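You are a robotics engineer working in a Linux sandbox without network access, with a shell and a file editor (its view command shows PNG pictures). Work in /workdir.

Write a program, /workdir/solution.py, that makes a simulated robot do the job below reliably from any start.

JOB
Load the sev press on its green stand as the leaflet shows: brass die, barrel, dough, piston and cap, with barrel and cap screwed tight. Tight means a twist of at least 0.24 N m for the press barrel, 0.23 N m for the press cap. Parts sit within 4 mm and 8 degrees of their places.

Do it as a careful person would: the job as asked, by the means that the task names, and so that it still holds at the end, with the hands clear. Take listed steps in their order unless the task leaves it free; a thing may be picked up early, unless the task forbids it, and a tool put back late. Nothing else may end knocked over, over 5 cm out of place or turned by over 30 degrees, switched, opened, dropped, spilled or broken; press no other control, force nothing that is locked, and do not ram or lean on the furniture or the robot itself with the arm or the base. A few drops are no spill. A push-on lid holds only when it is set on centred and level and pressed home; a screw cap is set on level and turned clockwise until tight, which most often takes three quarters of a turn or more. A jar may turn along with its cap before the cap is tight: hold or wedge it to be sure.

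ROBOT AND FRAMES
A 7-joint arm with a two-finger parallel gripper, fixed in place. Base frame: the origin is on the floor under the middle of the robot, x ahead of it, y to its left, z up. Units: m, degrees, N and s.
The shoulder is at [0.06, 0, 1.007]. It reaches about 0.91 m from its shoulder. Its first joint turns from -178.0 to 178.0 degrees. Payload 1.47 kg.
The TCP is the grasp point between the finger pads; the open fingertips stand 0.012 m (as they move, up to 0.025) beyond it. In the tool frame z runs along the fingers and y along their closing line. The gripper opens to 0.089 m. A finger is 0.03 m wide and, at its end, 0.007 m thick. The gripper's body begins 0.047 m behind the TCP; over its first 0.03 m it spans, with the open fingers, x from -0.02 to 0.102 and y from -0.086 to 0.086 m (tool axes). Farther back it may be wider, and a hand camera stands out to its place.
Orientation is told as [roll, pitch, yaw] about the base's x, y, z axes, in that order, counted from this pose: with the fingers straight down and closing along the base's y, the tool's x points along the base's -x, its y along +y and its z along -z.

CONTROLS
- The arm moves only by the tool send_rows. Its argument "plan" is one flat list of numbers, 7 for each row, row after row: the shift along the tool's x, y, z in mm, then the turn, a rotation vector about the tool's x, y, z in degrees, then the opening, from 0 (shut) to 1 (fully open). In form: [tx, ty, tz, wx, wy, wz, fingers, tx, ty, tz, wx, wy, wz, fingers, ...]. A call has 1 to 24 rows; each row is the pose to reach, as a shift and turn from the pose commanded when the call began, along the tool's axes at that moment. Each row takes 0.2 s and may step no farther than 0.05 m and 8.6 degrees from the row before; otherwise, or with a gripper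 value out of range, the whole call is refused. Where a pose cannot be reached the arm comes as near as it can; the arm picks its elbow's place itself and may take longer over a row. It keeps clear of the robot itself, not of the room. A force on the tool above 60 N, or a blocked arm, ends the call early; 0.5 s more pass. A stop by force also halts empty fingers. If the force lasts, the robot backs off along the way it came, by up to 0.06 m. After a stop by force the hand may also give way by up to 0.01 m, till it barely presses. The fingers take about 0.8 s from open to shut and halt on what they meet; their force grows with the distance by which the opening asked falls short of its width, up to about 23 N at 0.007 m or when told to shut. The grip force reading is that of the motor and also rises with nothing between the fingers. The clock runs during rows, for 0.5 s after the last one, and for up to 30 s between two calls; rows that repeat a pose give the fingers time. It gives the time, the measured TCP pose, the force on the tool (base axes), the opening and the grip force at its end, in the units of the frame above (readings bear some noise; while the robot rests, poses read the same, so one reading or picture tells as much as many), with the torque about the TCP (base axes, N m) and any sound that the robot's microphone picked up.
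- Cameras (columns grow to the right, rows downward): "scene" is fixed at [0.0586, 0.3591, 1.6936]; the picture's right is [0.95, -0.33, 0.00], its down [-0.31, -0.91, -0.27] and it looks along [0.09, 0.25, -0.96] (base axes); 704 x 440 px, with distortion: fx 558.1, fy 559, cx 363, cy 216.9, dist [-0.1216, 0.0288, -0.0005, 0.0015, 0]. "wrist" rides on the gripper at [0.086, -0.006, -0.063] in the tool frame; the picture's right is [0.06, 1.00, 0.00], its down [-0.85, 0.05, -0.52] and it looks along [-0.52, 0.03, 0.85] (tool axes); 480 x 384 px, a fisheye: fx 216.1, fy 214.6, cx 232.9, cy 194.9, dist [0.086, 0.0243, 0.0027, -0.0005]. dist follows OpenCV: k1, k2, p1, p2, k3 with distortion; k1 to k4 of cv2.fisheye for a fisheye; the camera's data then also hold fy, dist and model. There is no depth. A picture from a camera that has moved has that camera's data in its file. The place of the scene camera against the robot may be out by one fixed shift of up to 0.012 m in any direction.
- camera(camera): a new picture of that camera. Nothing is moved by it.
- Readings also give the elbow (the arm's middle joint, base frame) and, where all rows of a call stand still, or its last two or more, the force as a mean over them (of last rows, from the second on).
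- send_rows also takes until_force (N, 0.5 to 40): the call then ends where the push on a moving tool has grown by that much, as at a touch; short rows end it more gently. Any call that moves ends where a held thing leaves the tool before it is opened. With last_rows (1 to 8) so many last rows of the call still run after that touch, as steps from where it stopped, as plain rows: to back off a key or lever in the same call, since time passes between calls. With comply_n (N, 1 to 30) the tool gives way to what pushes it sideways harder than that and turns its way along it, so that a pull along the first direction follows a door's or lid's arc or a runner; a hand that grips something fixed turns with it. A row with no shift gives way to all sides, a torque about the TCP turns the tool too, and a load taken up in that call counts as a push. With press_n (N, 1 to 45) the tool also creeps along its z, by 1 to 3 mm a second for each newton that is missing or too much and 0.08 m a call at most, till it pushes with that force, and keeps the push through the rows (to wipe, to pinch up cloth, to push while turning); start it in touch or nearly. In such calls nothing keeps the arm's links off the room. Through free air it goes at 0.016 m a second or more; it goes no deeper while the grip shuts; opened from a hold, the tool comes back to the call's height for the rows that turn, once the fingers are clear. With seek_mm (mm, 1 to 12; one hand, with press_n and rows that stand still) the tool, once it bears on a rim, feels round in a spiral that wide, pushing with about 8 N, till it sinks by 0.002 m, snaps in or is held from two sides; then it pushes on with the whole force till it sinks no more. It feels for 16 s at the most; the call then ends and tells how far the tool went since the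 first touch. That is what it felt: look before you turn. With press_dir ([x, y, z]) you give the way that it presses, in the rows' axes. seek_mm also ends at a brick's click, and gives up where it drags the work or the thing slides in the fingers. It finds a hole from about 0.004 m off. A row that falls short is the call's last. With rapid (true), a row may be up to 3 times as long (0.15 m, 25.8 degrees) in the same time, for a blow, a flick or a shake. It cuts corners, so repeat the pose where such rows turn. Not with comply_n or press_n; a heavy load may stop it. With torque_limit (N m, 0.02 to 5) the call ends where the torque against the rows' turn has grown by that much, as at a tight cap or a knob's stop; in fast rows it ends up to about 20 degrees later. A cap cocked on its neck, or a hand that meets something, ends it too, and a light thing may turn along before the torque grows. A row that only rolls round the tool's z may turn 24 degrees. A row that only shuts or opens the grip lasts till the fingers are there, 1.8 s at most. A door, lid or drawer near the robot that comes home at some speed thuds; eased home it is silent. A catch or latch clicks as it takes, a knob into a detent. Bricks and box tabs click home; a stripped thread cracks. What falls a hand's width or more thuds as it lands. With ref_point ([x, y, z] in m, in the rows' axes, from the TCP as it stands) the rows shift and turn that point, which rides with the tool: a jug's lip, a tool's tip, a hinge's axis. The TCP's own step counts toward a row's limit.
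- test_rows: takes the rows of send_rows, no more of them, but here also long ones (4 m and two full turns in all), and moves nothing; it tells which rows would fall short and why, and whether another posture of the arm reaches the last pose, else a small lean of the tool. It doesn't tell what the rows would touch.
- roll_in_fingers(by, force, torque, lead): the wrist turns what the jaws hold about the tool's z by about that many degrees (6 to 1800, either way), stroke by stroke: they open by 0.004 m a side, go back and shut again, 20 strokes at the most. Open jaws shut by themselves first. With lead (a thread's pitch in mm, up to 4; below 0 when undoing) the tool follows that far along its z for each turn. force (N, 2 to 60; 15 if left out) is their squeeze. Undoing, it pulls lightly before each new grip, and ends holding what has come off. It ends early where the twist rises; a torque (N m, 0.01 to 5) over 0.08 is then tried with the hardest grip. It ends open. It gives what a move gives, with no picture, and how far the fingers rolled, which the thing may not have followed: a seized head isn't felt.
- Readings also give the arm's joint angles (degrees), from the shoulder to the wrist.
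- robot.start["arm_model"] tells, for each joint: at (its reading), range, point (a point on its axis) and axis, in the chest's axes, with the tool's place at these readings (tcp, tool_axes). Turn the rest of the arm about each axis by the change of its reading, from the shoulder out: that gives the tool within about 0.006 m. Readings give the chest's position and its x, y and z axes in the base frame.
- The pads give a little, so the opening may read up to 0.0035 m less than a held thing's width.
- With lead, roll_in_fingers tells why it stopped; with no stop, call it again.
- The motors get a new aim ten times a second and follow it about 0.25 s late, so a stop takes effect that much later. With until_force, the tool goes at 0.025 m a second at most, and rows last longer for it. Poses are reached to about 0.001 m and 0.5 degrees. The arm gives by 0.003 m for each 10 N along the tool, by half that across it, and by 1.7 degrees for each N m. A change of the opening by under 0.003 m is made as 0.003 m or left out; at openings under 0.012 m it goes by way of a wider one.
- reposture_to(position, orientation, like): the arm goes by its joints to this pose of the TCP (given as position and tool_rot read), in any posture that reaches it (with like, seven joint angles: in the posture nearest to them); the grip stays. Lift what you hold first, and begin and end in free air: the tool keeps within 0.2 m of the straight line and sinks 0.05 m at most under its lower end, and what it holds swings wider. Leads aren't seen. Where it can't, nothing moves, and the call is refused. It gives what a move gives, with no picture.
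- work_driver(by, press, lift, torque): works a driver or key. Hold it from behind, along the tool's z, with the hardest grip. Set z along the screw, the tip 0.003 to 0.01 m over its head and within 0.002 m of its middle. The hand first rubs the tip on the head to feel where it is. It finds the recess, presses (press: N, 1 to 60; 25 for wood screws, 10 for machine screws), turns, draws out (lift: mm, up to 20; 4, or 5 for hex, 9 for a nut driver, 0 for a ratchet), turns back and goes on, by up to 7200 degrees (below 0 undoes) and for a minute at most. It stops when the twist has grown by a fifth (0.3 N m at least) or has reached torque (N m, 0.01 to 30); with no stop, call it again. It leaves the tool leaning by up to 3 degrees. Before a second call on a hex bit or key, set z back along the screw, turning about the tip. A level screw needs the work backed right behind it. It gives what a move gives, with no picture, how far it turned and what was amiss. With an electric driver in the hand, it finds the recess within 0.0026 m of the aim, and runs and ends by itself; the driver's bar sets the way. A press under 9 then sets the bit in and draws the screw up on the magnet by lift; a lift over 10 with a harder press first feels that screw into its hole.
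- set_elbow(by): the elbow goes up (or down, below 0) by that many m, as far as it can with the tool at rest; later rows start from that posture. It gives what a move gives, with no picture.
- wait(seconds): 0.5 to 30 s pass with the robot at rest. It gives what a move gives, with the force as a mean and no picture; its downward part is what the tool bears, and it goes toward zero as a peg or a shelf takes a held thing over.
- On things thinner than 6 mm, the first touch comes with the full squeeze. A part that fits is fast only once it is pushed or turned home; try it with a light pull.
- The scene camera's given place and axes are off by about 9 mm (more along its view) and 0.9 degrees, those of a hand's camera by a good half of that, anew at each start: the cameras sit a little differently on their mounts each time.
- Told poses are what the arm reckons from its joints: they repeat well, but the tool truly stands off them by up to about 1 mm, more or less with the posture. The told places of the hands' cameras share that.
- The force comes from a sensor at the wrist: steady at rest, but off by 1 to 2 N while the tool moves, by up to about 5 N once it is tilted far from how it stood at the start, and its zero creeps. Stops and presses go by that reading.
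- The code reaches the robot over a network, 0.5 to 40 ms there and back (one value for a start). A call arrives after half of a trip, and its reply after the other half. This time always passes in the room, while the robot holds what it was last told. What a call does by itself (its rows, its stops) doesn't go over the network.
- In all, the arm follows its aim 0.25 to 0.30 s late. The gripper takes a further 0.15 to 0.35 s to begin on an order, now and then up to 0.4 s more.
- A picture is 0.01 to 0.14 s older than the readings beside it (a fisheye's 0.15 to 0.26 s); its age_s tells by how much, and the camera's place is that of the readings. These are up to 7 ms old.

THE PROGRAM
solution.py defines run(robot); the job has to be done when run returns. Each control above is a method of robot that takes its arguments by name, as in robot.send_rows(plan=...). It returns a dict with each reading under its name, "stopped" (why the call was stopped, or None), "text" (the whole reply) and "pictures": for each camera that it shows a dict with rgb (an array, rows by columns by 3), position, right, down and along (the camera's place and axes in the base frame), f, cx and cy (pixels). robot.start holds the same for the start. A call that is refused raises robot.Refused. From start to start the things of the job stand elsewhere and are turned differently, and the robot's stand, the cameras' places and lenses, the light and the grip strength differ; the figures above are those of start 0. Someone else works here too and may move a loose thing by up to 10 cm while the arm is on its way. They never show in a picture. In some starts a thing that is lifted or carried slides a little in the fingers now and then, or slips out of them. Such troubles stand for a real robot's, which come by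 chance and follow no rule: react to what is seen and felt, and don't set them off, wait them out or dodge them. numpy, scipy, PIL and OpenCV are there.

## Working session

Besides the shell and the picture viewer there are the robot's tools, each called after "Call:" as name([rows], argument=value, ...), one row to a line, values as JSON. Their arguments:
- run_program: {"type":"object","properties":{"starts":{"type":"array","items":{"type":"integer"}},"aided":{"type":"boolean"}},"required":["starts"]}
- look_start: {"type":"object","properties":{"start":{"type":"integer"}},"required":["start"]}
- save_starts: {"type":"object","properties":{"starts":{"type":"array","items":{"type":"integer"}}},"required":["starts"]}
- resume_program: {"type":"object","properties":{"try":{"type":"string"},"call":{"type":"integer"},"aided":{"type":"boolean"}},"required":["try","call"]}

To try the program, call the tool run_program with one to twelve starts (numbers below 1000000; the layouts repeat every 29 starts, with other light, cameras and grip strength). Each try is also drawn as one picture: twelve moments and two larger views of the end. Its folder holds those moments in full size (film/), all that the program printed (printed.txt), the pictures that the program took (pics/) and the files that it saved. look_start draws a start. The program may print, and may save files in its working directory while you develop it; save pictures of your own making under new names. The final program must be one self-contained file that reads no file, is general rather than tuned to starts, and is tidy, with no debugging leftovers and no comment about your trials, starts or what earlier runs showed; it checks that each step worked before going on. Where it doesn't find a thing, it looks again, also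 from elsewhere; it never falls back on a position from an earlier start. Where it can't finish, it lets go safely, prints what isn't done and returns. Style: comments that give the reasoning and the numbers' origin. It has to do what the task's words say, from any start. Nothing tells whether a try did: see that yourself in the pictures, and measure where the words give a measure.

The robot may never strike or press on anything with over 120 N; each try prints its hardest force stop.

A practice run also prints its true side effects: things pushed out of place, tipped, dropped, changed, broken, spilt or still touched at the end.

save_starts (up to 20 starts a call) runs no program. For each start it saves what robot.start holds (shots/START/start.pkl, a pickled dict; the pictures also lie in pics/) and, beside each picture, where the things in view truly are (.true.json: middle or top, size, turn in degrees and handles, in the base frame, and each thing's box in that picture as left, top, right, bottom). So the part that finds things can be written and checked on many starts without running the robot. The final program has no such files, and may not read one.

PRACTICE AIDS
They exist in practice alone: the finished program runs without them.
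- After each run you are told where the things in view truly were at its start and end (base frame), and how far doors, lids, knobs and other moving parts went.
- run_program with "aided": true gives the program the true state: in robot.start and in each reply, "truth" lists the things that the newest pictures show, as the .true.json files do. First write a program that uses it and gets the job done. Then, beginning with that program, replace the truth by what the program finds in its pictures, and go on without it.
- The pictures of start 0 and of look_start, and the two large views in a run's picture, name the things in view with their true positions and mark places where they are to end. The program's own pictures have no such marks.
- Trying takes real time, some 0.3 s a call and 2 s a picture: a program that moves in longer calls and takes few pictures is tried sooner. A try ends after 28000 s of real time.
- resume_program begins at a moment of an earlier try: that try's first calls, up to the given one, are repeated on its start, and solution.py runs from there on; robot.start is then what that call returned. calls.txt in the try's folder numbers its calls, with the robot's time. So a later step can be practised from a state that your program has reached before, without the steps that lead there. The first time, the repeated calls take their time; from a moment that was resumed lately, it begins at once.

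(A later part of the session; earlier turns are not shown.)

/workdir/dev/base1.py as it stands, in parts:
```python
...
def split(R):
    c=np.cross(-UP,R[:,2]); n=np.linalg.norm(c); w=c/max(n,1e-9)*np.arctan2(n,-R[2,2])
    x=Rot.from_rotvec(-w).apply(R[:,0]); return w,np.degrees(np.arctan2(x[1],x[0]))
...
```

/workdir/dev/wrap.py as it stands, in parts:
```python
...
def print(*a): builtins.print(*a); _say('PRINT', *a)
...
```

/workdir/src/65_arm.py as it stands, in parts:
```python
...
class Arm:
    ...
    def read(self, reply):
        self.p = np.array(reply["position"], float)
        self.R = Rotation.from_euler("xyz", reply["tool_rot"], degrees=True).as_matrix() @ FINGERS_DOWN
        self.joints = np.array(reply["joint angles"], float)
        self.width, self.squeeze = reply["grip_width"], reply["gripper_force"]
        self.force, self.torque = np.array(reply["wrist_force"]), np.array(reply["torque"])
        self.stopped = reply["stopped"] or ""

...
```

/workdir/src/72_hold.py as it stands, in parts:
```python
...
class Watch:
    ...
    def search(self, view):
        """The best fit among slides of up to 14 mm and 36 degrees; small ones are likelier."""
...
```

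Call:
resume_program(try="048_start86", call=219, aided=true)

```text
start 86: the program ran to its end; ended at 406 s after 11 calls; force stops 0; side effects: sev dough broken; sev dough is still touched; picture: runs/053_start86/film.png
truly, at the start (base frame, m): brass sev die middle [0.039, 0.708, 0.768], turned 74.0 degrees; gram flour dough middle [0.14, 0.574, 0.779], turned -120.0 degrees; press piston middle [0.415, 0.571, 0.762], turned 101.0 degrees; press barrel middle [0.13, 0.661, 0.772], turned 124.0 degrees; press cap middle [0.066, 0.536, 0.765], turned -142.0 degrees; dough saucer middle [0.202, 0.508, 0.751], turned 25.0 degrees
truly, at the end (base frame, m): gram flour dough middle [0.141, 0.575, 0.779], turned -119.0 degrees; press piston middle [0.415, 0.571, 0.762], turned 101.0 degrees; press barrel middle [0.224, 0.65, 0.866], turned -97.0 degrees; press cap middle [0.066, 0.536, 0.765], turned -142.0 degrees; dough saucer middle [0.202, 0.508, 0.751], turned 25.0 degrees; steel gathiya die middle [-0.007, 0.625, 0.768], turned 63.0 degrees; die rest middle [0.014, 0.665, 0.757], turned -27.0 degrees; leaflet middle [0.256, 0.856, 0.88], turned -28.0 degrees; peanut chikki bar middle [-0.116, 0.815, 0.756], turned -13.0 degrees
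truly, parts that move: teal mailer right inner wall turns from 90 (shut) to 0 (open) degrees: 0 at the start, 0 to 0 on the way, 0 at the end
ask 0.035 1.40:33.6/21.5 
2.40:37.4/1.7 3.40:43.7/0.1 4.40:35.7/1.9 5.40:35.7/2.0 6.40:35.7/1.6 7.40:35.7/2.4 8.40:35.7/1.9 9.40:35.7/1.6
['stopped', 'text', 'taken', 'truth', 'pictures'] {'stopped': None, 'text': 'every row is in reach', 'every row is in reach': '', 'truth': [{'name': 'gram flour dough', 'centre': [0.141, 0.575, 0.779], 'size': [0.041, 0.04, 0.063], 'yaw': -119.0, 'tilt': 0, 'foot_top_z': [0.748, 0.81]}, {'name': 'press piston', 'centre': [0.415, 0.571, 0.762], 'size': [0.042, 0.042, 0.03], 'yaw': 101.0, 'tilt': 0, 'foot_top_z': [0.747, 0.777]}, {'name': 'press barrel', 'centre': [0.224, 0.65, 0.866], 'size': [0.05, 0.05, 0.095], 'yaw': -97.0, 'tilt': 0, 'foot_top_z': [0.818, 0.913]}, {'name': 'press cap', 'centre': [0.066, 0.536, 0.765], 'size': [0.067, 0.057, 0.091], 'yaw': -142.0, 'tilt': 106, 'foot_top_z': [0.725, 0.805]}, {'name': 'dough saucer', 'centre': [0.202, 0.508, 0.751], 'size': [0.084, 0.08, 0.008], 'yaw': 25.0, 'tilt': 180, 'foot_top_z': [0.747, 0.755]}, {'name': 'steel gathiya die', 'centre': [-0.007, 0.625, 0.768], 'size': [0.049, 0.049, 0.004], 'yaw': 63.0, 'tilt': 0, 'foot_top_z': [0.766, 0.77]}, {'name': 'die rest', 'centre': [0.014, 0.665, 0.757], 'size': [0.043, 0.166, 0.019], 'yaw': -27.0, 'tilt': 0, 'foot_top_z': [0.747, 0.766]}, {'name': 'leaflet', 'centre': [0.256, 0.856, 0.88], 'size': [0.42, 0.193, 0.265], 'yaw': -28.0, 'tilt': 0, 'foot_top_z': [0.747, 1.013]}, {'name': 'peanut chikki bar', 'centre': [-0.116, 0.815, 0.756], 'size': [0.039, 0.074, 0.016], 'yaw': -13.0, 'tilt': 0, 'foot_top_z': [0.747, 0.764]}], 'pictures': {}}
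```

```bash
cd /workdir && cat > solution.py <<'E'
import numpy as np
def run(robot):
    O=0.0888; T=[robot.start['t']]
    def show(r): d=r['t']-T[0]; T[0]=r['t']; return '%.1fs %.1f/%.1f%s'%(d,1000*r['grip_width'],r['gripper_force'],'!' if r['stopped'] else '')
    def g(w,n=3): return show(robot.send_rows(plan=[0,0,0,0,0,0,min(w/O,1)]*n))
    for w in np.arange(40,32.9,-0.5):
        g(0.053); print(w, g(w/1000), *[show(robot.wait(seconds=0.5))[5:] for i in range(4)])
E
```

```text
(no output)
```

Call:
resume_program(try="048_start86", call=219, aided=true)

```text
start 86: the program ran to its end; ended at 507 s after 90 calls; force stops 0; side effects: sev dough broken; sev dough is still touched; picture: runs/054_start86/film.png
truly, at the start (base frame, m): brass sev die middle [0.039, 0.708, 0.768], turned 74.0 degrees; gram flour dough middle [0.14, 0.574, 0.779], turned -120.0 degrees; press piston middle [0.415, 0.571, 0.762], turned 101.0 degrees; press barrel middle [0.13, 0.661, 0.772], turned 124.0 degrees; press cap middle [0.066, 0.536, 0.765], turned -142.0 degrees; dough saucer middle [0.202, 0.508, 0.751], turned 25.0 degrees
truly, at the end (base frame, m): gram flour dough middle [0.14, 0.577, 0.779], turned -113.0 degrees; press piston middle [0.415, 0.571, 0.762], turned 101.0 degrees; press barrel middle [0.224, 0.65, 0.866], turned -97.0 degrees; press cap middle [0.066, 0.536, 0.765], turned -142.0 degrees; dough saucer middle [0.202, 0.508, 0.751], turned 25.0 degrees; steel gathiya die middle [-0.007, 0.625, 0.768], turned 63.0 degrees; die rest middle [0.014, 0.665, 0.757], turned -27.0 degrees; leaflet middle [0.256, 0.856, 0.88], turned -28.0 degrees; peanut chikki bar middle [-0.116, 0.815, 0.756], turned -13.0 degrees
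truly, parts that move: teal mailer right inner wall turns from 90 (shut) to 0 (open) degrees: 0 at the start, 0 to 0 on the way, 0 at the end
40.0 1.5s 39.9/0.4 39.9/0.6 39.9/0.3 39.9/0.1 39.9/0.1
39.5 2.0s 39.5/0.4 39.5/0.2 39.5/0.9 39.5/0.1 39.5/0.2
39.0 1.8s 38.5/1.7 38.5/1.2 38.5/1.6 38.5/1.4 38.5/2.0
38.5 1.5s 38.8/1.1 38.8/0.8 38.8/1.1 38.8/1.1 38.8/1.3
38.0 1.5s 38.5/1.5 38.5/1.3 38.5/1.4 38.5/1.0 38.5/0.5
37.5 1.7s 38.1/1.5 38.1/2.4 38.1/1.6 38.1/2.3 38.1/1.8
37.0 1.7s 37.4/1.8 37.4/2.3 37.4/1.4 37.4/1.6 37.4/2.0
36.5 2.0s 37.4/0.8! 37.4/1.4 37.4/1.2 37.4/0.7 37.4/1.4
36.0 2.1s 36.7/1.3! 36.7/1.2 36.7/1.3 36.7/1.0 36.7/1.0
35.5 1.6s 35.7/2.3 35.7/2.6 35.7/2.0 35.7/2.2 35.7/2.2
35.0 2.3s 35.7/0.8! 35.7/1.7 35.7/1.5 35.7/1.6 35.7/1.6
34.5 1.5s 34.3/2.8 34.3/2.0 34.3/2.2 34.3/1.8 34.3/1.8
34.0 2.0s 35.7/0.5! 29.7/14.2 34.7/2.1 34.7/1.7 34.7/1.0
33.5 2.0s 34.7/4.4! 33.9/1.9 33.9/1.7 33.9/2.3 33.9/2.5
33.0 1.6s 33.6/2.7 33.6/2.5 33.6/2.5 33.6/2.4 33.6/1.9
```

```bash
cd /workdir && python - <<'E'
import glob,re
for d in sorted(glob.glob('runs/0[2-4]*/log.txt')):
    L=open(d).read().split('\n'); C=[float(l.split()[1]) for l in open(d.replace('log.txt','calls.txt')) if l[0].isdigit()]
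    for i,l in enumerate(L):
        if 'squeeze_gently' in l and d>='runs/024':
            v=[float(x) for x in re.findall(r'-?\d+\.\d+',l)]; n=int(l.split()[0])
            if v[3]<0.5: continue
            nx=[re.search(r' w (\S+) (\S+)',x).groups() for x in L[i+1:i+5] if re.search(r'(pick|slide).* w ',x)]
            print('%.1f>%.1f:%.1f/%.1f%s %.1fs %s;'%(1000*v[0],1000*v[1],1000*v[2],v[3],'!'*('left the' in L[i-1]),C[n-1]-C[n-2],'%.1f/%s'%(1000*float(nx[-1][0]),nx[-1][1]) if nx else '-'),end=' ')
E
```

```text
44.8>39.0:39.9/3.2 1.5s 39.9/2.8; 39.9>34.7:34.4/5.3 1.5s 34.4/4.6; 40.9>35.6:37.2/3.0 1.7s 37.2/3.1; 40.4>35.2:36.7/2.8 1.6s 36.0/3.1; 42.7>37.1:38.3/3.3 1.5s 38.0/3.4; 45.4>39.5:41.8/6.6 2.4s 41.0/2.8; 45.2>39.3:40.5/3.5 1.6s 40.5/3.0; 43.6>38.0:39.2/3.5 1.8s 39.2/3.2; 40.0>34.8:35.9/3.7 1.6s 35.9/2.5; 43.5>37.9:39.3/3.8 1.7s 39.3/3.6; 42.9>37.3:38.1/3.6! 1.2s 38.1/3.1; 45.7>39.8:41.2/3.7 1.5s 41.2/3.9; 39.2>34.1:35.3/2.5 1.7s 35.3/2.5; 44.6>38.8:40.3/3.6 1.5s 40.3/3.2; 42.4>36.9:38.4/3.6 1.8s 38.4/3.1; 40.4>35.2:36.4/3.6 1.8s 36.4/3.4; 42.8>37.2:38.4/3.9 1.8s 38.4/3.5; 42.9>37.4:38.4/2.9 1.8s 38.4/3.0; 44.2>37.5:38.4/2.6! 1.5s 38.4/2.3; 42.5>36.9:36.4/5.2 1.7s 36.4/4.8; 41.4>36.0:36.9/2.5 1.5s 36.9/3.2; 39.9>34.7:36.7/3.2 1.7s 36.4/3.5; 40.9>35.6:37.2/3.7 1.7s 37.2/2.5; 42.6>37.0:38.3/3.1 1.8s -; 42.6>37.0:38.3/3.6 1.8s 38.3/3.2; 44.9>39.1:39.9/2.1! 1.1s -; 44.9>39.1:39.5/2.0 1.6s 39.5/1.8; 44.2>38.4:38.4/3.1! 1.1s -; 44.2>38.4:38.8/2.0 2.3s 38.8/1.6; 44.6>37.9:39.2/4.2 1.5s 39.2/3.3; 42.7>37.1:38.5/3.1 1.7s 38.5/3.1; 39.5>34.4:35.1/3.0 1.7s 35.1/3.4; 42.6>37.1:38.5/4.0 1.6s -; 42.6>37.1:38.5/4.3 1.8s 38.5/2.8; 45.1>39.2:40.3/3.7 1.6s 40.3/3.0; 44.9>39.0:40.4/2.2 1.8s 40.4/2.4; 39.7>34.5:35.9/3.6 2.1s 35.9/3.7; 40.8>35.5:35.9/3.4! 1.1s 35.9/3.9; 40.5>35.2:36.5/3.6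 1.8s 36.5/3.0; 42.5>37.0:38.5/3.6 1.8s 38.5/3.3; 45.1>39.2:40.4/3.6 1.6s 40.4/3.8; 43.5>37.9:39.1/3.6 1.6s 39.1/2.7; 40.2>35.0:36.3/3.6 1.6s 36.0/3.5; 43.6>37.9:38.9/4.1 2.1s 38.9/3.5; 43.0>37.4:39.2/3.0 1.7s 39.2/2.9; 40.2>35.0:36.4/2.2 1.8s 36.4/2.6; 45.7>39.8:41.2/3.5 1.8s 41.2/3.4; 42.7>37.2:39.2/3.4 1.6s 38.8/2.5; 39.2>34.1:35.3/3.2 1.5s 35.3/3.1; 44.9>39.1:40.4/2.9 1.6s 40.4/2.5; 45.2>39.3:40.4/3.9 1.8s 40.4/2.8; 45.2>39.3:40.4/3.5 2.4s 40.4/3.4; 43.5>37.8:39.1/2.6 1.7s 39.1/3.1; 45.7>39.8:41.2/3.6 1.6s 41.2/3.2; 43.1>37.5:39.2/3.1 1.6s 39.2/2.8; 44.1>38.4:39.6/3.0 1.6s 39.6/2.4; 45.4>39.5:40.3/4.4! 1.1s 40.3/3.6; 42.4>36.9:37.9/2.9! 1.2s 37.9/2.6; 44.4>38.6:40.0/3.1 1.8s 39.3/3.7; 41.5>36.1:37.5/3.9 1.8s 37.2/3.2; 40.8>35.5:37.2/3.4 2.3s 36.7/3.5; 44.9>39.0:39.6/2.3 2.1s -; 44.9>39.0:40.4/3.7 2.4s 40.0/3.1; 42.4>36.9:38.4/3.3 1.5s 38.4/3.2; 39.5>34.4:35.6/3.5 1.6s 35.2/4.0; 41.6>36.2:37.3/2.8 1.6s 37.3/3.3; 42.6>37.1:38.9/3.1 1.7s 38.0/4.0; 42.6>37.1:38.3/2.8 1.5s 38.3/2.4; 42.6>37.1:38.9/3.0 1.6s 38.9/3.3; 44.9>39.1:40.5/4.2 1.7s 40.0/3.2; 40.0>34.8:35.6/3.8 2.1s 35.6/3.8; 40.0>34.8:35.5/3.7 1.5s 35.5/3.2; 39.9>34.7:36.4/3.1 1.6s 36.4/2.9; 40.9>35.6:36.7/2.8 1.6s 36.7/3.1; 40.6>35.3:37.1/3.2 1.5s 37.1/2.6; 42.7>37.2:38.7/2.7 1.6s 38.4/2.9; 42.4>36.9:38.4/3.3 1.7s 38.4/3.5; 39.9>34.7:33.9/6.4 1.7s 33.9/5.6; 45.1>39.2:40.0/3.3 1.5s 40.0/3.6; 42.4>36.9:38.4/3.4 1.8s 38.4/3.1; 43.3>37.7:39.2/3.3 1.7s 39.2/3.2; 43.5>37.8:39.2/3.6 1.8s 39.2/3.7; 43.4>37.7:39.7/3.1 1.7s 39.1/3.1; 43.4>37.8:39.2/3.2 1.6s 39.2/3.2; 43.4>37.8:39.2/2.5 1.6s 39.2/3.2; 45.4>39.5:41.2/3.0 1.5s 40.9/2.6; 43.7>38.0:39.1/3.8 1.7s 39.1/3.4; 40.2>35.0:36.1/2.8 1.8s 36.1/3.0; 43.4>37.7:39.1/2.9 1.6s 39.1/2.7; 43.4>37.7:39.1/2.7 1.6s 38.7/3.2; 43.4>37.7:39.1/3.4 1.5s 39.1/3.1; 42.7>37.2:38.4/3.9 1.8s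 38.4/3.1; 40.2>35.0:36.4/4.4! 1.7s 35.7/1.4; 45.7>39.8:41.6/3.6 1.5s 41.3/3.1; 42.9>37.3:38.4/4.2 2.3s 38.4/4.0; 42.9>37.3:38.4/3.3 1.8s 38.4/3.4; 39.0>33.9:35.1/3.6 1.5s 35.1/2.8; 43.0>37.4:38.4/4.4 1.6s 38.4/4.2; 43.9>38.2:39.6/4.0 1.7s 39.3/4.0; 
```

```bash
cd /workdir && cat > solution.py <<'E'
import numpy as np
def run(robot):
    O=0.0888; T=[robot.start['t']]
    def show(r): d=r['t']-T[0]; T[0]=r['t']; return '%.1fs %.1f/%.1f%s'%(d,1000*r['grip_width'],r['gripper_force'],'!' if r['stopped'] else '')
    def g(w,n=3): return show(robot.send_rows(plan=[0,0,0,0,0,0,min(w/1000/O,1)]*n))
    for i in range(24):
        g(53); print(g(38.9),'|',g(35.7), *[show(robot.wait(seconds=0.5))[5:] for i in range(2)])
E
```

```text
(no output)
```

Call:
resume_program(try="048_start86", call=219, aided=true)

```text
start 86: the program ran to its end; ended at 550 s after 120 calls; force stops 0; side effects: sev dough is still touched; picture: runs/055_start86/film.png
truly, at the start (base frame, m): brass sev die middle [0.039, 0.708, 0.768], turned 74.0 degrees; gram flour dough middle [0.14, 0.574, 0.779], turned -120.0 degrees; press piston middle [0.415, 0.571, 0.762], turned 101.0 degrees; press barrel middle [0.13, 0.661, 0.772], turned 124.0 degrees; press cap middle [0.066, 0.536, 0.765], turned -142.0 degrees; dough saucer middle [0.202, 0.508, 0.751], turned 25.0 degrees
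truly, at the end (base frame, m): gram flour dough middle [0.141, 0.579, 0.779], turned -113.0 degrees; press piston middle [0.415, 0.571, 0.762], turned 101.0 degrees; press barrel middle [0.224, 0.65, 0.866], turned -97.0 degrees; press cap middle [0.066, 0.536, 0.765], turned -142.0 degrees; dough saucer middle [0.202, 0.508, 0.751], turned 25.0 degrees; steel gathiya die middle [-0.007, 0.625, 0.768], turned 63.0 degrees; die rest middle [0.014, 0.665, 0.757], turned -27.0 degrees; leaflet middle [0.256, 0.856, 0.88], turned -28.0 degrees; peanut chikki bar middle [-0.116, 0.815, 0.756], turned -13.0 degrees
truly, parts that move: teal mailer right inner wall turns from 90 (shut) to 0 (open) degrees: 0 at the start, 0 to 0 on the way, 0 at the end
1.8s 39.2/0.2! | 1.6s 38.1/0.0! 33.3/19.6 36.4/1.0
1.6s 39.2/0.0 | 1.1s 36.0/1.0 36.0/1.4 36.0/1.6
1.8s 38.8/0.1 | 1.1s 35.7/2.1 35.7/1.9 35.7/1.9
1.6s 38.5/0.1 | 1.1s 35.7/1.5 35.7/2.1 35.7/1.6
1.8s 38.5/0.1 | 1.1s 35.3/2.1 35.3/1.5 35.3/2.0
1.5s 39.2/0.1 | 1.1s 35.7/1.9 35.3/2.0 35.3/2.0
1.5s 39.2/0.1 | 1.1s 36.0/1.4 36.0/1.4 36.0/1.2
1.5s 38.8/0.2 | 1.1s 35.3/1.7 35.3/1.8 35.3/1.8
1.6s 39.2/0.1 | 1.1s 35.3/1.9 34.7/1.6 34.7/2.1
1.5s 38.8/0.0 | 1.8s 36.4/0.4! 36.4/0.9 36.4/1.1
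1.6s 39.2/0.0 | 1.1s 36.0/1.1 36.0/0.9 36.0/0.9
1.6s 38.8/0.0 | 1.1s 35.3/2.4 35.3/1.7 35.3/2.0
1.6s 39.2/0.1 | 1.8s 36.0/0.5! 36.4/0.5 36.4/1.0
1.5s 39.2/0.1 | 1.1s 36.0/1.6 36.0/1.5 36.0/0.8
1.5s 38.8/0.1 | 1.2s 35.3/2.7 35.3/2.2 35.3/1.5
1.5s 38.8/0.1 | 1.2s 35.3/2.0 34.7/1.5 34.7/1.3
1.5s 38.8/0.0 | 1.2s 35.3/2.1 35.3/1.7 35.3/2.4
1.5s 39.2/0.0 | 1.2s 35.3/2.3 35.3/1.9 34.7/1.6
1.7s 38.8/0.0 | 1.2s 35.3/2.2 35.3/2.1 35.3/1.4
1.7s 39.2/0.0 | 1.2s 35.3/2.1 34.7/2.1 34.7/1.7
1.5s 38.8/0.0 | 1.2s 35.3/2.2 35.3/1.6 35.3/2.1
1.7s 38.8/0.1 | 1.2s 35.3/2.2 35.3/1.9 35.3/1.7
1.5s 39.2/0.1 | 1.2s 35.3/2.5 34.7/2.0 34.7/1.6
1.5s 38.8/0.1 | 1.8s 36.4/0.2! 36.4/0.5 36.4/0.7
```

```bash
cd /workdir && ls && wc -l src/*.py && cat mk.sh && cat src/80_job.py
```

```text
bak
dev
log.txt
mk.sh
pics
runs
shots
solution.py
src
start0
   25 src/00_head.py
   79 src/10_geometry.py
   44 src/15_hand.py
   94 src/20_view.py
  199 src/30_shape.py
   59 src/40_stand.py
  212 src/50_search.py
   47 src/60_chain.py
  167 src/65_arm.py
   47 src/68_grips.py
  217 src/70_pilot.py
   71 src/72_hold.py
  524 src/80_job.py
 1785 total
#!/bin/bash
cd /workdir
if [ "$1" = final ]; then cat src/*.py > solution.py; else cat src/*.py dev/wrap.py > solution.py; fi
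python -c "import ast;ast.parse(open('solution.py').read())" && wc -l solution.py


# ---------------------------------------------------------------- the job

ORDER = ("die", "barrel", "dough", "piston", "cap")
SCREWED = ("barrel", "cap")

# Heights over the table in the drawing's mm: the mouth that a part has to enter, where its
# foot comes to rest, and for the screwed parts where it is once tight. Their threads catch
# up to 8 mm higher, so they take up to two and a half turns.
BARREL_TOP = 173.5
MOUTH = {"die": RING_TOP, "barrel": RING_TOP, "dough": BARREL_TOP, "piston": BARREL_TOP, "cap": BARREL_TOP}
SEAT = {"die": 69.5, "barrel": 81.5, "dough": 73.5, "piston": 140, "cap": 169.5}
HOME = {"barrel": 73.7, "cap": 162.5}
PITCH = 0.003
HOVER = 0.025  # a part is looked at this far above the mouth before it is lowered
TIGHT = 0.4    # N m: the 0.24 asked for, with a wide margin for the sensor's error


class Job:
    """Finds the press and loads it, part by part."""

    def __init__(self, robot):
        self.arm, self.room = Arm(robot), Room()
        self.pilot = Pilot(self.arm, self.room)
        self.stand = None
        self.todo = list(ORDER)
        self.taken = []  # the part in hand as it lay each time before it was lifted
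        self.watch = None

    def drawn_height(self, p):
        """A point's height over the table in the drawing's mm."""
        return 1000 * (p[2] - self.room.table) / self.stand.scale

    def on_axis(self, kind, height):
        """A part standing upright on the press's axis, its foot at a height of the drawing."""
        return Part(kind, self.stand.point(height), np.eye(3), self.stand.scale)

    # ---- looking

    def find_stand(self):
        """Spot the stand with the scene camera, then make sure of it with the hand's."""
        arm = self.arm
        arm.grip(OPEN)
        for out in (None, 90, -20):
            if out is not None:  # the arm may be hiding it
                self.pilot.look_from(SHOULDER + 0.35 * heading(out) + 0.1 * UP, attitude(out))
            scene = View(arm.robot.camera(camera="scene")["pictures"]["scene"])
            grid, score = stand_likeness(scene, SHOULDER, 0.8, 0.004)
            if any(self.measure_stand(grid[cell]) for cell in peaks(score, 25, 0.005, 3)):
                return
        raise Setback("the stand was not found")

    def measure_stand(self, guess):
        """Measure the stand and what lies round it; tells whether it is near the guess at all."""
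        pilot, room = self.pilot, self.room
        over = pilot.overview(guess)
        grids, scores = zip(*(stand_likeness(view, guess, 0.3, 0.004) for view in over))
        agreed = np.median([ndimage.maximum_filter(score, 3) for score in scores], 0)
        if agreed.max() < 0.03:
            return False
        rough = Part("stand", grids[0].reshape(-1, 3)[agreed.argmax()], np.eye(3), 1)
        room.press, room.leaflet = [rough], find_leaflet(over[1:4], rough)
        around = [pilot.look_from(rough.point(160), attitude(bearing(rough.p) + side))
                  for side in (140, 50, -50, -140)]
        self.stand, mount = calibrate(around + over[1:4], rough.p)
        if support(self.stand, around) < 0.55:
            return False
        room.table, room.press = self.stand.p[2], [self.stand]
        room.leaflet = find_leaflet(over[1:4], self.stand)
        # Pictures from above cannot tell a high stand from a low camera; a touch can.
        felt = self.probe(RING_TOP + 5, RING_TOP - 7, 31)
        rise = 0 * UP if felt is None else self.stand.point(felt) - self.stand.point(RING_TOP)
        mount[:3] += around[0].axes @ rise
        self.stand, self.arm.mount = self.stand.moved(rise), mount
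        for view in over + around:
            view.remount(mount)
        room.table, room.press = self.stand.p[2], [self.stand]
        self.take_stock(over + around, self.stand.p)
        return True

    def take_stock(self, views, centre):
        """Note the parts still to be loaded, the steel die (to keep clear of) and the bare table."""
        self.room.loose.update(find_parts(self.todo + ["steel die"], views, centre, self.room))
        if flat(centre - self.stand.p) < 0.05:
            self.room.top = Tabletop(views, self.stand)

    def examine(self, kind):
        """Measure a loose part from close by; gives the pictures, or None if it is not there."""
        room = self.room
        if kind not in room.loose:
            return None
        views, others = self.pilot.close_views(room.loose[kind]), room.others(kind)
        part, share = best_fit(tipped(room.loose[kind]), views, others)
        if share < 0.5:
            return None
        room.loose[kind] = square_up(part, views, others)
        return views

    def locate(self, kind):
        """Examine a loose part; if it is gone, search the table anew, in ever wider sweeps."""
        room, out = self.room, rot(UP, bearing(self.stand.p))
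        before = room.loose.get(kind)
        sweeps = [(0, 0), (0, 0.25), (0, -0.2), (-0.15, 0), (0.1, 0)]
        while not (views := self.examine(kind)):
            room.loose.pop(kind, None)
            if not sweeps:
                raise Setback("it was not found")
            centre = self.stand.p + out @ [*sweeps.pop(0), 0]
            self.take_stock(self.pilot.overview(centre), centre)
        if kind == "barrel" and before and room.loose[kind].axis @ before.axis < 0:
            room.loose[kind] = room.loose[kind].upturned()  # keep what is known of its ends
        return views

    # ---- taking and putting

    def settings(self, held):
        """Tool poses that have a held part upright just over its mouth, their costs and exits."""
        level = turned(swing(self.arm.R @ held.axis, UP)) @ self.arm.R
        R = turned(np.radians(np.arange(0, 360, 10))[:, None] * UP) @ level
        P = self.stand.point(MOUTH[held.kind]) + HOVER * UP - R @ held.p
        # A barrel may sink to the die. The other parts end with the fingertips on the mouth.
        lowest = P - (HOVER + (0.008 if held.kind in SCREWED else -0.01)) * UP
        cost = self.pilot.cost(lowest, R, P - lowest, girth(held), held.kind)
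        exits = np.zeros_like(P)
        if held.kind in SCREWED:
            exits = -0.06 * (R[:, :, 2] if held.kind == "barrel" else unit(R[:, :, 2] * [1, 1, 0]))
            cost = np.maximum(cost, self.pilot.cost(lowest + exits, R, 0, girth(held) + 0.02, held.kind))
        return P, R, cost, exits

    def choose_grip(self, part, most_lean):
        """Grips on a part, costed for taking it and for setting it in, and the opening to use."""
        pilot, room = self.pilot, self.room
        P, R, cost, holds = grips(part, most_lean)
        if part.kind == "die" and "steel die" in room.loose:  # close across the rest, not along it
            cost += np.abs(R[:, :, 1] @ unit(room.loose["steel die"].p - part.p))
        shut = P[:, None] + pilot.hand(girth(part) + 0.004) @ R.transpose(0, 2, 1)
        fits = part.distance(shut).min(1) > 0.001
        P, R, cost, holds = P[fits], R[fits], cost[fits], np.array(holds)[fits]
        openings = girth(part) + np.array([0.013, 0.007])
        costs = [pilot.cost(P, R, -0.075 * R[:, :, 2], opening, part.kind) for opening in openings]
        narrow = int((cost + costs[1]).min() + 0.5 < (cost + costs[0]).min())
        cost += costs[narrow]
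        # A hold from which the part cannot be set in is still good for laying it down afresh.
        then, best = np.full(len(P), np.nan), np.inf
        for index in np.argsort(cost):
            if cost[index] >= best:
                break
            if np.isnan(then[index]):
                setting = self.settings(part.in_tool(P[index], R[index]))[2].min()
                then[(holds == holds[index]).all(1)] = min(setting, 4)
            best = min(best, cost[index] + then[index])
        return P, R, cost + np.nan_to_num(then, nan=4), openings[narrow]

    def pick(self, kind):
        """Find a part, make sure that it is still there, grip it and lift it."""
        arm, pilot, room = self.arm, self.pilot, self.room
        views = self.locate(kind)
        planned, others = room.loose[kind], room.others(kind)
        # The hand only comes in flat for a part that stands on the press or lies far out.
        for most_lean in (92,) if planned.middle[2] > room.table + 0.1 else (52, 92):
            P, R, cost, opening = self.choose_grip(planned, most_lean)
            if np.isfinite(cost.min()):
                break
        arm.grip(opening)
        index = pilot.travel(P, R, cost, -0.075 * R[:, :, 2])
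        last = [arm.look()]
        part = square_up(refine(planned, views + last, others), views + last, others)
        if support(refine(part, last, others, (3, 2, 1.5)), last, others) < 0.35:
            raise Setback("it has been moved")
        p, R = P[index] + part.middle - planned.middle, R[index]
        short = arm.feel(p, 5, 0.004, R)
        if short > 0.006:
            arm.ease(p - 0.075 * R[:, 2], R)
            del room.loose[kind]
            raise Setback("something is in the fingers' way")
        if not arm.stopped:
            arm.slide(p, R)
        if kind == "dough":
            self.squeeze_gently(girth(part))
        else:
            arm.grip(0)
        if arm.squeeze < 1.5 or not -0.01 < arm.width - girth(part) < 0.005 or arm.width < 0.004:
            arm.grip(opening + 0.01)
            arm.ease(p - 0.075 * R[:, 2], R)
            raise Setback("the fingers missed it")
        # Closing has centred the part and squared it with the pads.
        held = part.in_tool(arm.p, arm.R)
        held = held.moved(-held.middle[1] * Y, turned(swing(held.axis, unit(held.axis * [1, 0, 1]))))
        pilot.held = held
        self.taken.append(part)
        del room.loose[kind]
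        self.watch = Watch(arm, held, room.press)
        arm.ease(arm.p + 0.035 * UP, step=0.005)
        under = 0.06 - flat(part.skin() - self.stand.p).min()
        if under > 0 and part.middle[2] < room.table + 0.06:  # draw it out from among the stand's legs
            arm.ease(arm.p + under * heading(azimuth(part.middle - self.stand.p)), step=0.005)
        pilot.check_hold()

    def squeeze_gently(self, width):
        """Hold the dough with 2 to 5 N: it weighs 1.4 N and keeps a dent from 7 N on.

        It gives by 1 mm for each 0.5 to 0.8 N. The fingers overshoot on small steps, so
        each squeeze starts from well open.
        """
        self.arm.grip(0.87 * width)
        if self.arm.squeeze < 1.8:
            self.arm.grip(width + 0.008)
            self.arm.grip(0.85 * width)

    def hover(self):
        """Bring the held part upright over its mouth; gives that pose and the way out later."""
        for _ in range(3):
            P, R, cost, exits = self.settings(self.pilot.held)
            if np.isinf(cost.min()):
                raise Setback("it needs another hold to go in")
            turn = np.linalg.norm(rotvec(R @ self.arm.R.T), axis=1)
            index = self.pilot.travel(P, R, cost + 0.05 * turn)
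            slid = self.watch.slide()
            if slid is None:
                break
            self.pilot.held = slid
            if np.linalg.norm(slid.p - self.watch.gripped.p) > 0.01:  # then its tilt is unsure
                raise Setback("it has slid far in the fingers")
        return P[index], R[index], exits[index]

    def lower(self, p, R):
        """Lower the held part toward a pose until it touches; returns the way that is left."""
        if self.pilot.held.kind == "dough":
            return self.arm.creep(p, R)
        return self.arm.feel(p, 3, 0.001, R)

    def set_in(self, kind):
        """Lower the held part into or onto the press and let go of it."""
        arm, pilot = self.arm, self.pilot
        # The pads fix where a part is across them, so the search reaches farther along them.
        # Its steps of 1.5 mm are about the play that the parts have in the press.
        offsets = sorted(itertools.product(range(-4, 5), (0, 1, -1)),
                         key=lambda steps: np.hypot(steps[0], 1.9 * steps[1]))
        for along, across in [(0, 0)] + offsets[:7 if kind in SCREWED else 21]:
            above, R, way_out = self.hover()
            above = above + 0.0015 * (along * np.cross(R[:, 1], UP) + across * R[:, 1])
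            arm.slide(above - (HOVER - 0.008) * UP, R)
            if self.catch_thread(above, R) if kind in SCREWED else self.enter(above, R):
                break
            arm.slide(above, R, step=0.005)
        else:
            raise Setback("it would not go in")
        arm.grip(girth(pilot.held) + (0.02 if kind in SCREWED else 0.012))
        pilot.held = None
        arm.ease(arm.p + way_out if kind in SCREWED else at_height(arm.p, above[2]), R, step=0.008)

    def held_foot(self):
        """The height of the held part's foot in the drawing's mm."""
        self.pilot.check_hold()
        return self.drawn_height(self.pilot.held.carried(self.arm.p, self.arm.R).p)

    def enter(self, above, R):
        """Lower the die, dough or piston; whether it got far enough to drop home from there."""
        kind = self.pilot.held.kind
        # Open fingers would wedge in the mouth, so their lowest corner stops over it.
        corner = above[2] + tip_reach(self.arm.width) * R[2, 2] - 0.0155 * abs(R[2, 0])
        stop = self.stand.point(MOUTH[kind] + (3 if kind == "dough" else 1))[2]
        self.lower(above - (corner - stop) * UP, R)
        return self.held_foot() < MOUTH[kind] + (9 if kind == "die" else -5)

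    def catch_thread(self, above, R):
        """Set the barrel or cap on and shift it to and fro; whether its thread then holds it."""
        kind = self.pilot.held.kind
        self.lower(above - (HOVER + 0.011) * UP, R)
        foot = self.held_foot()
        # The barrel's ends look alike, but only one takes the stand's thread; the other sinks in.
        if kind == "barrel" and foot < HOME[kind] + 4:
            self.pilot.held = self.pilot.held.upturned()
            self.watch.upturn()
            return False
        # Merely standing on the rim, it would follow the hand over 8 mm or more.
        return HOME[kind] + 1.5 < foot < MOUTH[kind] + 6 and self.arm.play(np.cross(R[:, 1], UP)) < 0.006

    def put_down(self):
        """Lay the held part on a free spot, from where it can be taken in a better way."""
        arm, pilot, room = self.arm, self.pilot, self.room
        held = pilot.held
        places = room.top.places(held, room)
        for part in self.taken:  # failing those, it goes back to where it has been
            cost = 5 + 30 * (part.middle[2] - room.table)
            places += [(part, cost), (part.upturned(), cost)] if held.kind == "barrel" else [(part, cost)]
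        poses = []
        for part, cost in places:
            spins = np.radians([0, 180] if held.kind == "cap" else np.arange(0, 360, 10))
            R = turned(spins[:, None] * part.axis) @ part.R @ held.R.T
            R = R[np.argmin(R[:, 2, 2].round(2))]  # the fingers point down as steeply as can be
            poses.append((part.p - R @ held.p, R, cost + 8 * (R[2, 2] > -0.55), part))
        P, R, cost, parts = (np.array(column) for column in zip(*poses))
        opening = girth(held) + 0.013
        index = pilot.travel(P, R, cost + pilot.cost(P, R, 0.06 * UP, opening), 0.06 * UP)
        arm.slide(P[index] + 0.015 * UP, R[index])
        if self.lower(P[index] - 0.01 * UP, R[index]) < 0.002:
            raise Setback("the table was not felt")
        arm.grip(opening)
        pilot.held, room.loose[held.kind] = None, parts[index]
        arm.ease(arm.p + 0.06 * UP)

    # ---- checking and screwing

    def probe(self, highest, lowest, radius=0):
        """Feel down with shut fingers, on the press's axis or that far toward the robot.

        Gives the height of what they meet, or None; all sizes are in the drawing's mm.
        """
        arm, out = self.arm, bearing(self.stand.p)
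        leans, sides = np.array(list(itertools.product((0, 5, 10), range(-120, 121, 30)))).T
        R = np.array([attitude(out + side, lean, out) for lean, side in zip(leans, sides)])
        over = self.stand.point(highest) + 0.03 * UP - heading(out) * radius * self.stand.scale / 1000
        P = over - 0.008 * R[:, :, 2]  # leaning fingers fit the barrel best by their middle
        turn = np.linalg.norm(rotvec(R @ arm.R.T), axis=1)
        index = self.pilot.travel(P, R, self.pilot.cost(P, R) + leans / 4 + 0.1 * turn)
        arm.grip(0)
        arm.slide(P[index], R[index])
        below = (self.pilot.hand(0) @ R[index].T)[:, 2].min() * UP
        end = at_height(P[index], self.stand.point(lowest)[2]) - below
        if arm.feel(end + 0.012 * UP, 2, 0.003) < 0.002:
            arm.feel(end, 1.5, 0.0006)
        height = self.drawn_height(arm.p + below) if arm.stopped else None
        arm.slide(P[index], R[index])
        arm.grip(OPEN)
        return height

    def centre_die(self):
        """Nudge a die that hangs on the ring's edge inward, from three pairs of sides."""
        arm, out = self.arm, bearing(self.stand.p)
        width = girth(self.on_axis("die", 0)) + 0.002
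        p = self.stand.point(RING_TOP) + (tip_reach(width) + 0.0012) * UP
        for side in (60, 0, -60):
            self.pilot.swivel(p + 0.02 * UP, attitude(out + side))
            arm.feel(p, 3, 0.003)
            arm.grip(width)
            arm.grip(OPEN)
        arm.ease(p + 0.02 * UP)

    def lies_inside(self, kind):
        """Whether the die, the dough or the piston is felt at its height in the press."""
        top = SEAT[kind] + LENGTH[kind]
        for _ in range(3):
            height = self.probe(MOUTH[kind], top - 6)
            if height is None or height < top + 3.5:
                return height is not None
            if kind == "die":
                self.centre_die()
        raise Stuck("it sits too high in the press")

    def sight_on_press(self, kind):
        """The barrel or cap as it is seen standing on the press, or None."""
        room = self.room
        room.loose[kind] = self.on_axis(kind, SEAT[kind])
        views = self.pilot.close_views(room.loose[kind])
        spins = range(0, 180 if kind == "cap" else 1, 15)
        upright = [self.on_axis(kind, height).moved(0, rot(UP, spin))
                   for height in (SEAT[kind], HOME[kind]) for spin in spins]
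        part, share = best_fit(upright, views, room.press, (6, 4, 3, 2, 1.5))
        if share < 0.55:  # it may lean; among so many guesses some fit fairly well by chance
            leaning = [guess.moved(0, rot(heading(side), lean)) for guess in upright[:len(spins)]
                       for lean in (8, 16, 24) for side in range(0, 360, 45)]
            other = best_fit(tipped(best_fit(leaning, views, room.press)[0]), views, room.press)
            if other[1] > 0.55:
                part, share = other
        if share < 0.45:
            del room.loose[kind]
            return None
        room.loose[kind] = part
        return part

    def strokes(self, part, back):
        """Clockwise strokes round a part on the press: their poses, lengths and costs."""
        out, cap = bearing(self.stand.p), part.kind == "cap"
        hub = at_height(self.stand.p, part.point(HANDLE_HEIGHT if cap else 86)[2])
        turns = turned(-np.radians(TURN_STEP) * np.arange(28)[:, None] * UP)
        # At full stretch the hand only gets there leaning, and then sweeps part of a cone.
        choices = list(itertools.product((0, 12, 22, 32), (130, 90, 60, 40), (1, -1)))
        R = []
        for lean, ahead, side in choices:
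            fingers = attitude(0, lean, out + ahead)[:, 2]
            bar = part.R[:, 0] * [1, 1, 0] if cap else heading(out + ahead)
            R.append(turns @ tool_axes(fingers, side * unit(np.cross(fingers, bar))))
        R = np.array(R)
        P = hub + R[..., 2] * (0.008 - tip_reach(girth(part)))
        flat_P, flat_R = P.reshape(-1, 3), R.reshape(-1, 3, 3)
        good = self.pilot.cost(flat_P, flat_R, 0, OPEN, part.kind).reshape(P.shape[:2]) < 1.6
        lengths = good.cumprod(1).sum(1) - 4  # the last four steps are kept for tightening
        cost = self.pilot.cost(P[:, 0], R[:, 0], -back * R[:, 0, :, 2], OPEN, part.kind)
        cost += np.array(choices)[:, 0] / 2 - lengths
        return P, R, lengths, np.where(lengths > 2, cost, np.inf)

    def twist(self):
        """The torque on the hand about the press's axis; a thread's resistance is above zero."""
        return self.arm.torque[2] + np.cross(self.arm.p - self.stand.p, self.arm.force)[2]

    def tighten(self, zero):
        """Turn on in small steps up to the full twist, let go, and give the twist reached."""
        arm, twists = self.arm, []
        for _ in range(19):
            twists.append(self.twist())
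            if twists[-1] - zero > TIGHT or (len(twists) > 7 and max(twists) - zero < 0.1):
                break
            turn = rot(UP, -2)
            arm.follow(*arm.line(self.stand.p + turn @ (arm.p - self.stand.p), turn @ arm.R, 1, rests=1))
        arm.grip(OPEN)
        return max(twists) - self.twist()

    def screw(self, part):
        """Screw a part down stroke by stroke; tells whether it came tight."""
        arm, pilot = self.arm, self.pilot
        P, R, lengths, cost = self.strokes(part, 0.035)
        index = pilot.travel(P[:, 0], R[:, 0], cost, -0.035 * R[:, 0, :, 2])
        if arm.feel(P[index, 0], 4, 0.004, R[index, 0]) > 0.004:
            raise Setback("the fingers did not get round it")
        arm.slide(P[index, 0], R[index, 0])
        total, stalls = 0, 0
        while total < 1300 and stalls < 4:  # a thread that has caught is home well before that
            zero = self.twist()
            arm.grip(0)
            if arm.width < 0.006:
                raise Setback("the fingers missed it")
            start, count = arm.R, lengths[index]
            lead = np.arange(count)[:, None] * UP * PITCH * TURN_STEP / 360
            arm.follow(arm.p + P[index, :count] - P[index, 0] - lead,
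                       R[index, :count] @ R[index, 0].T @ start, torque_limit=0.15)
            done = (20 - azimuth(arm.R @ start[0])) % 360 - 20
            total += done
            if arm.stopped:
                # Smooth pads may keep slipping on the barrel short of the full twist. On the cap's
                # handle they cannot, and the twist given to the cap passes through the barrel.
                if self.tighten(zero) > (0.2 if part.kind == "barrel" and stalls > 1 else TIGHT - 0.05):
                    break
                stalls += 1
            arm.grip(OPEN)
            part = part.moved(-UP * PITCH * done / 360, rot(UP, azimuth(arm.R @ start[0])))
            self.room.loose[part.kind] = part
            P, R, lengths, cost = self.strokes(part, 0)
            index = cost.argmin()
            pilot.swivel(P[index, 0], R[index, 0])
        arm.ease(arm.p - 0.035 * arm.R[:, 2])
        if stalls == 4:
            raise Stuck("it binds, but does not take the full twist")
        return total < 1300

    def barrel_foot(self):
        """The height of the barrel in the ring, by a touch on its rim."""
        top = self.probe(BARREL_TOP + 10, BARREL_TOP - 3, 24)
        if top is None:
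            raise Setback("its rim was not felt")
        return top - BARREL_TOP + HOME["barrel"]

    def screwed_on(self, kind):
        """Screw on the barrel or cap if it stands on the press; whether it ended tight and home."""
        part = self.sight_on_press(kind)
        if part is None or angle(part.axis, UP) > 6:
            return False
        if kind == "barrel":
            foot = self.barrel_foot()
            part = self.on_axis(kind, foot)
            if foot < HOME[kind] + 2 or not self.screw(part):  # no thread holds it: wrong end down
                self.room.loose[kind] = part.upturned()
                return False
            part = self.on_axis(kind, self.barrel_foot())
        elif self.screw(part):
            part = self.sight_on_press(kind)
        else:
            return False
        if part is None or self.drawn_height(part.p) > HOME[kind] + 3:
            raise Stuck("it went tight before it was home")
        del self.room.loose[kind]
        self.room.press.append(part)
        return True

    # ---- the sequence

    def free_hand(self):
        """Put down whatever is held and open the fingers."""
        if self.pilot.held:
            self.put_down()
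        self.pilot.open_hand()

    def load(self, kind):
        """Get one part into its place, starting over after each setback."""
        finish = self.screwed_on if kind in SCREWED else self.lies_inside
        delivered = False  # whether it may be in the press; even one that slipped may be
        setbacks, self.taken = [], []
        for _ in range(16):
            try:
                self.free_hand()
                if delivered and finish(kind):
                    return
                delivered = False
                self.pick(kind)
                delivered = True
                self.set_in(kind)
            except Setback as why:
                print(f"{kind}: {why}")
                lost = bool(self.taken) and kind not in self.room.loose
                delivered = (delivered or lost) and self.pilot.held is None
                setbacks.append(str(why))
                if setbacks.count(str(why)) == 5:
                    raise
        raise Stuck("it could not be put in")

    def withdraw(self):
        """Leave the hand above the leaflet's height, between the robot and the press."""
        out = bearing(self.arm.p)
        self.pilot.look_from(at_height(SHOULDER + 0.42 * heading(out), self.room.table + 0.36), attitude(out))


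def run(robot):
    job = Job(robot)
    try:
        job.find_stand()
        while job.todo:
            job.load(job.todo[0])
            print(f"{job.todo.pop(0)}: done")
    except (Stuck, Setback) as why:
        print(f"Stopped at the {job.todo[0]}: {why}. Not done: {', '.join(job.todo)}.")
    for step in (job.free_hand, job.withdraw):
        with contextlib.suppress(Setback):
            step()
```

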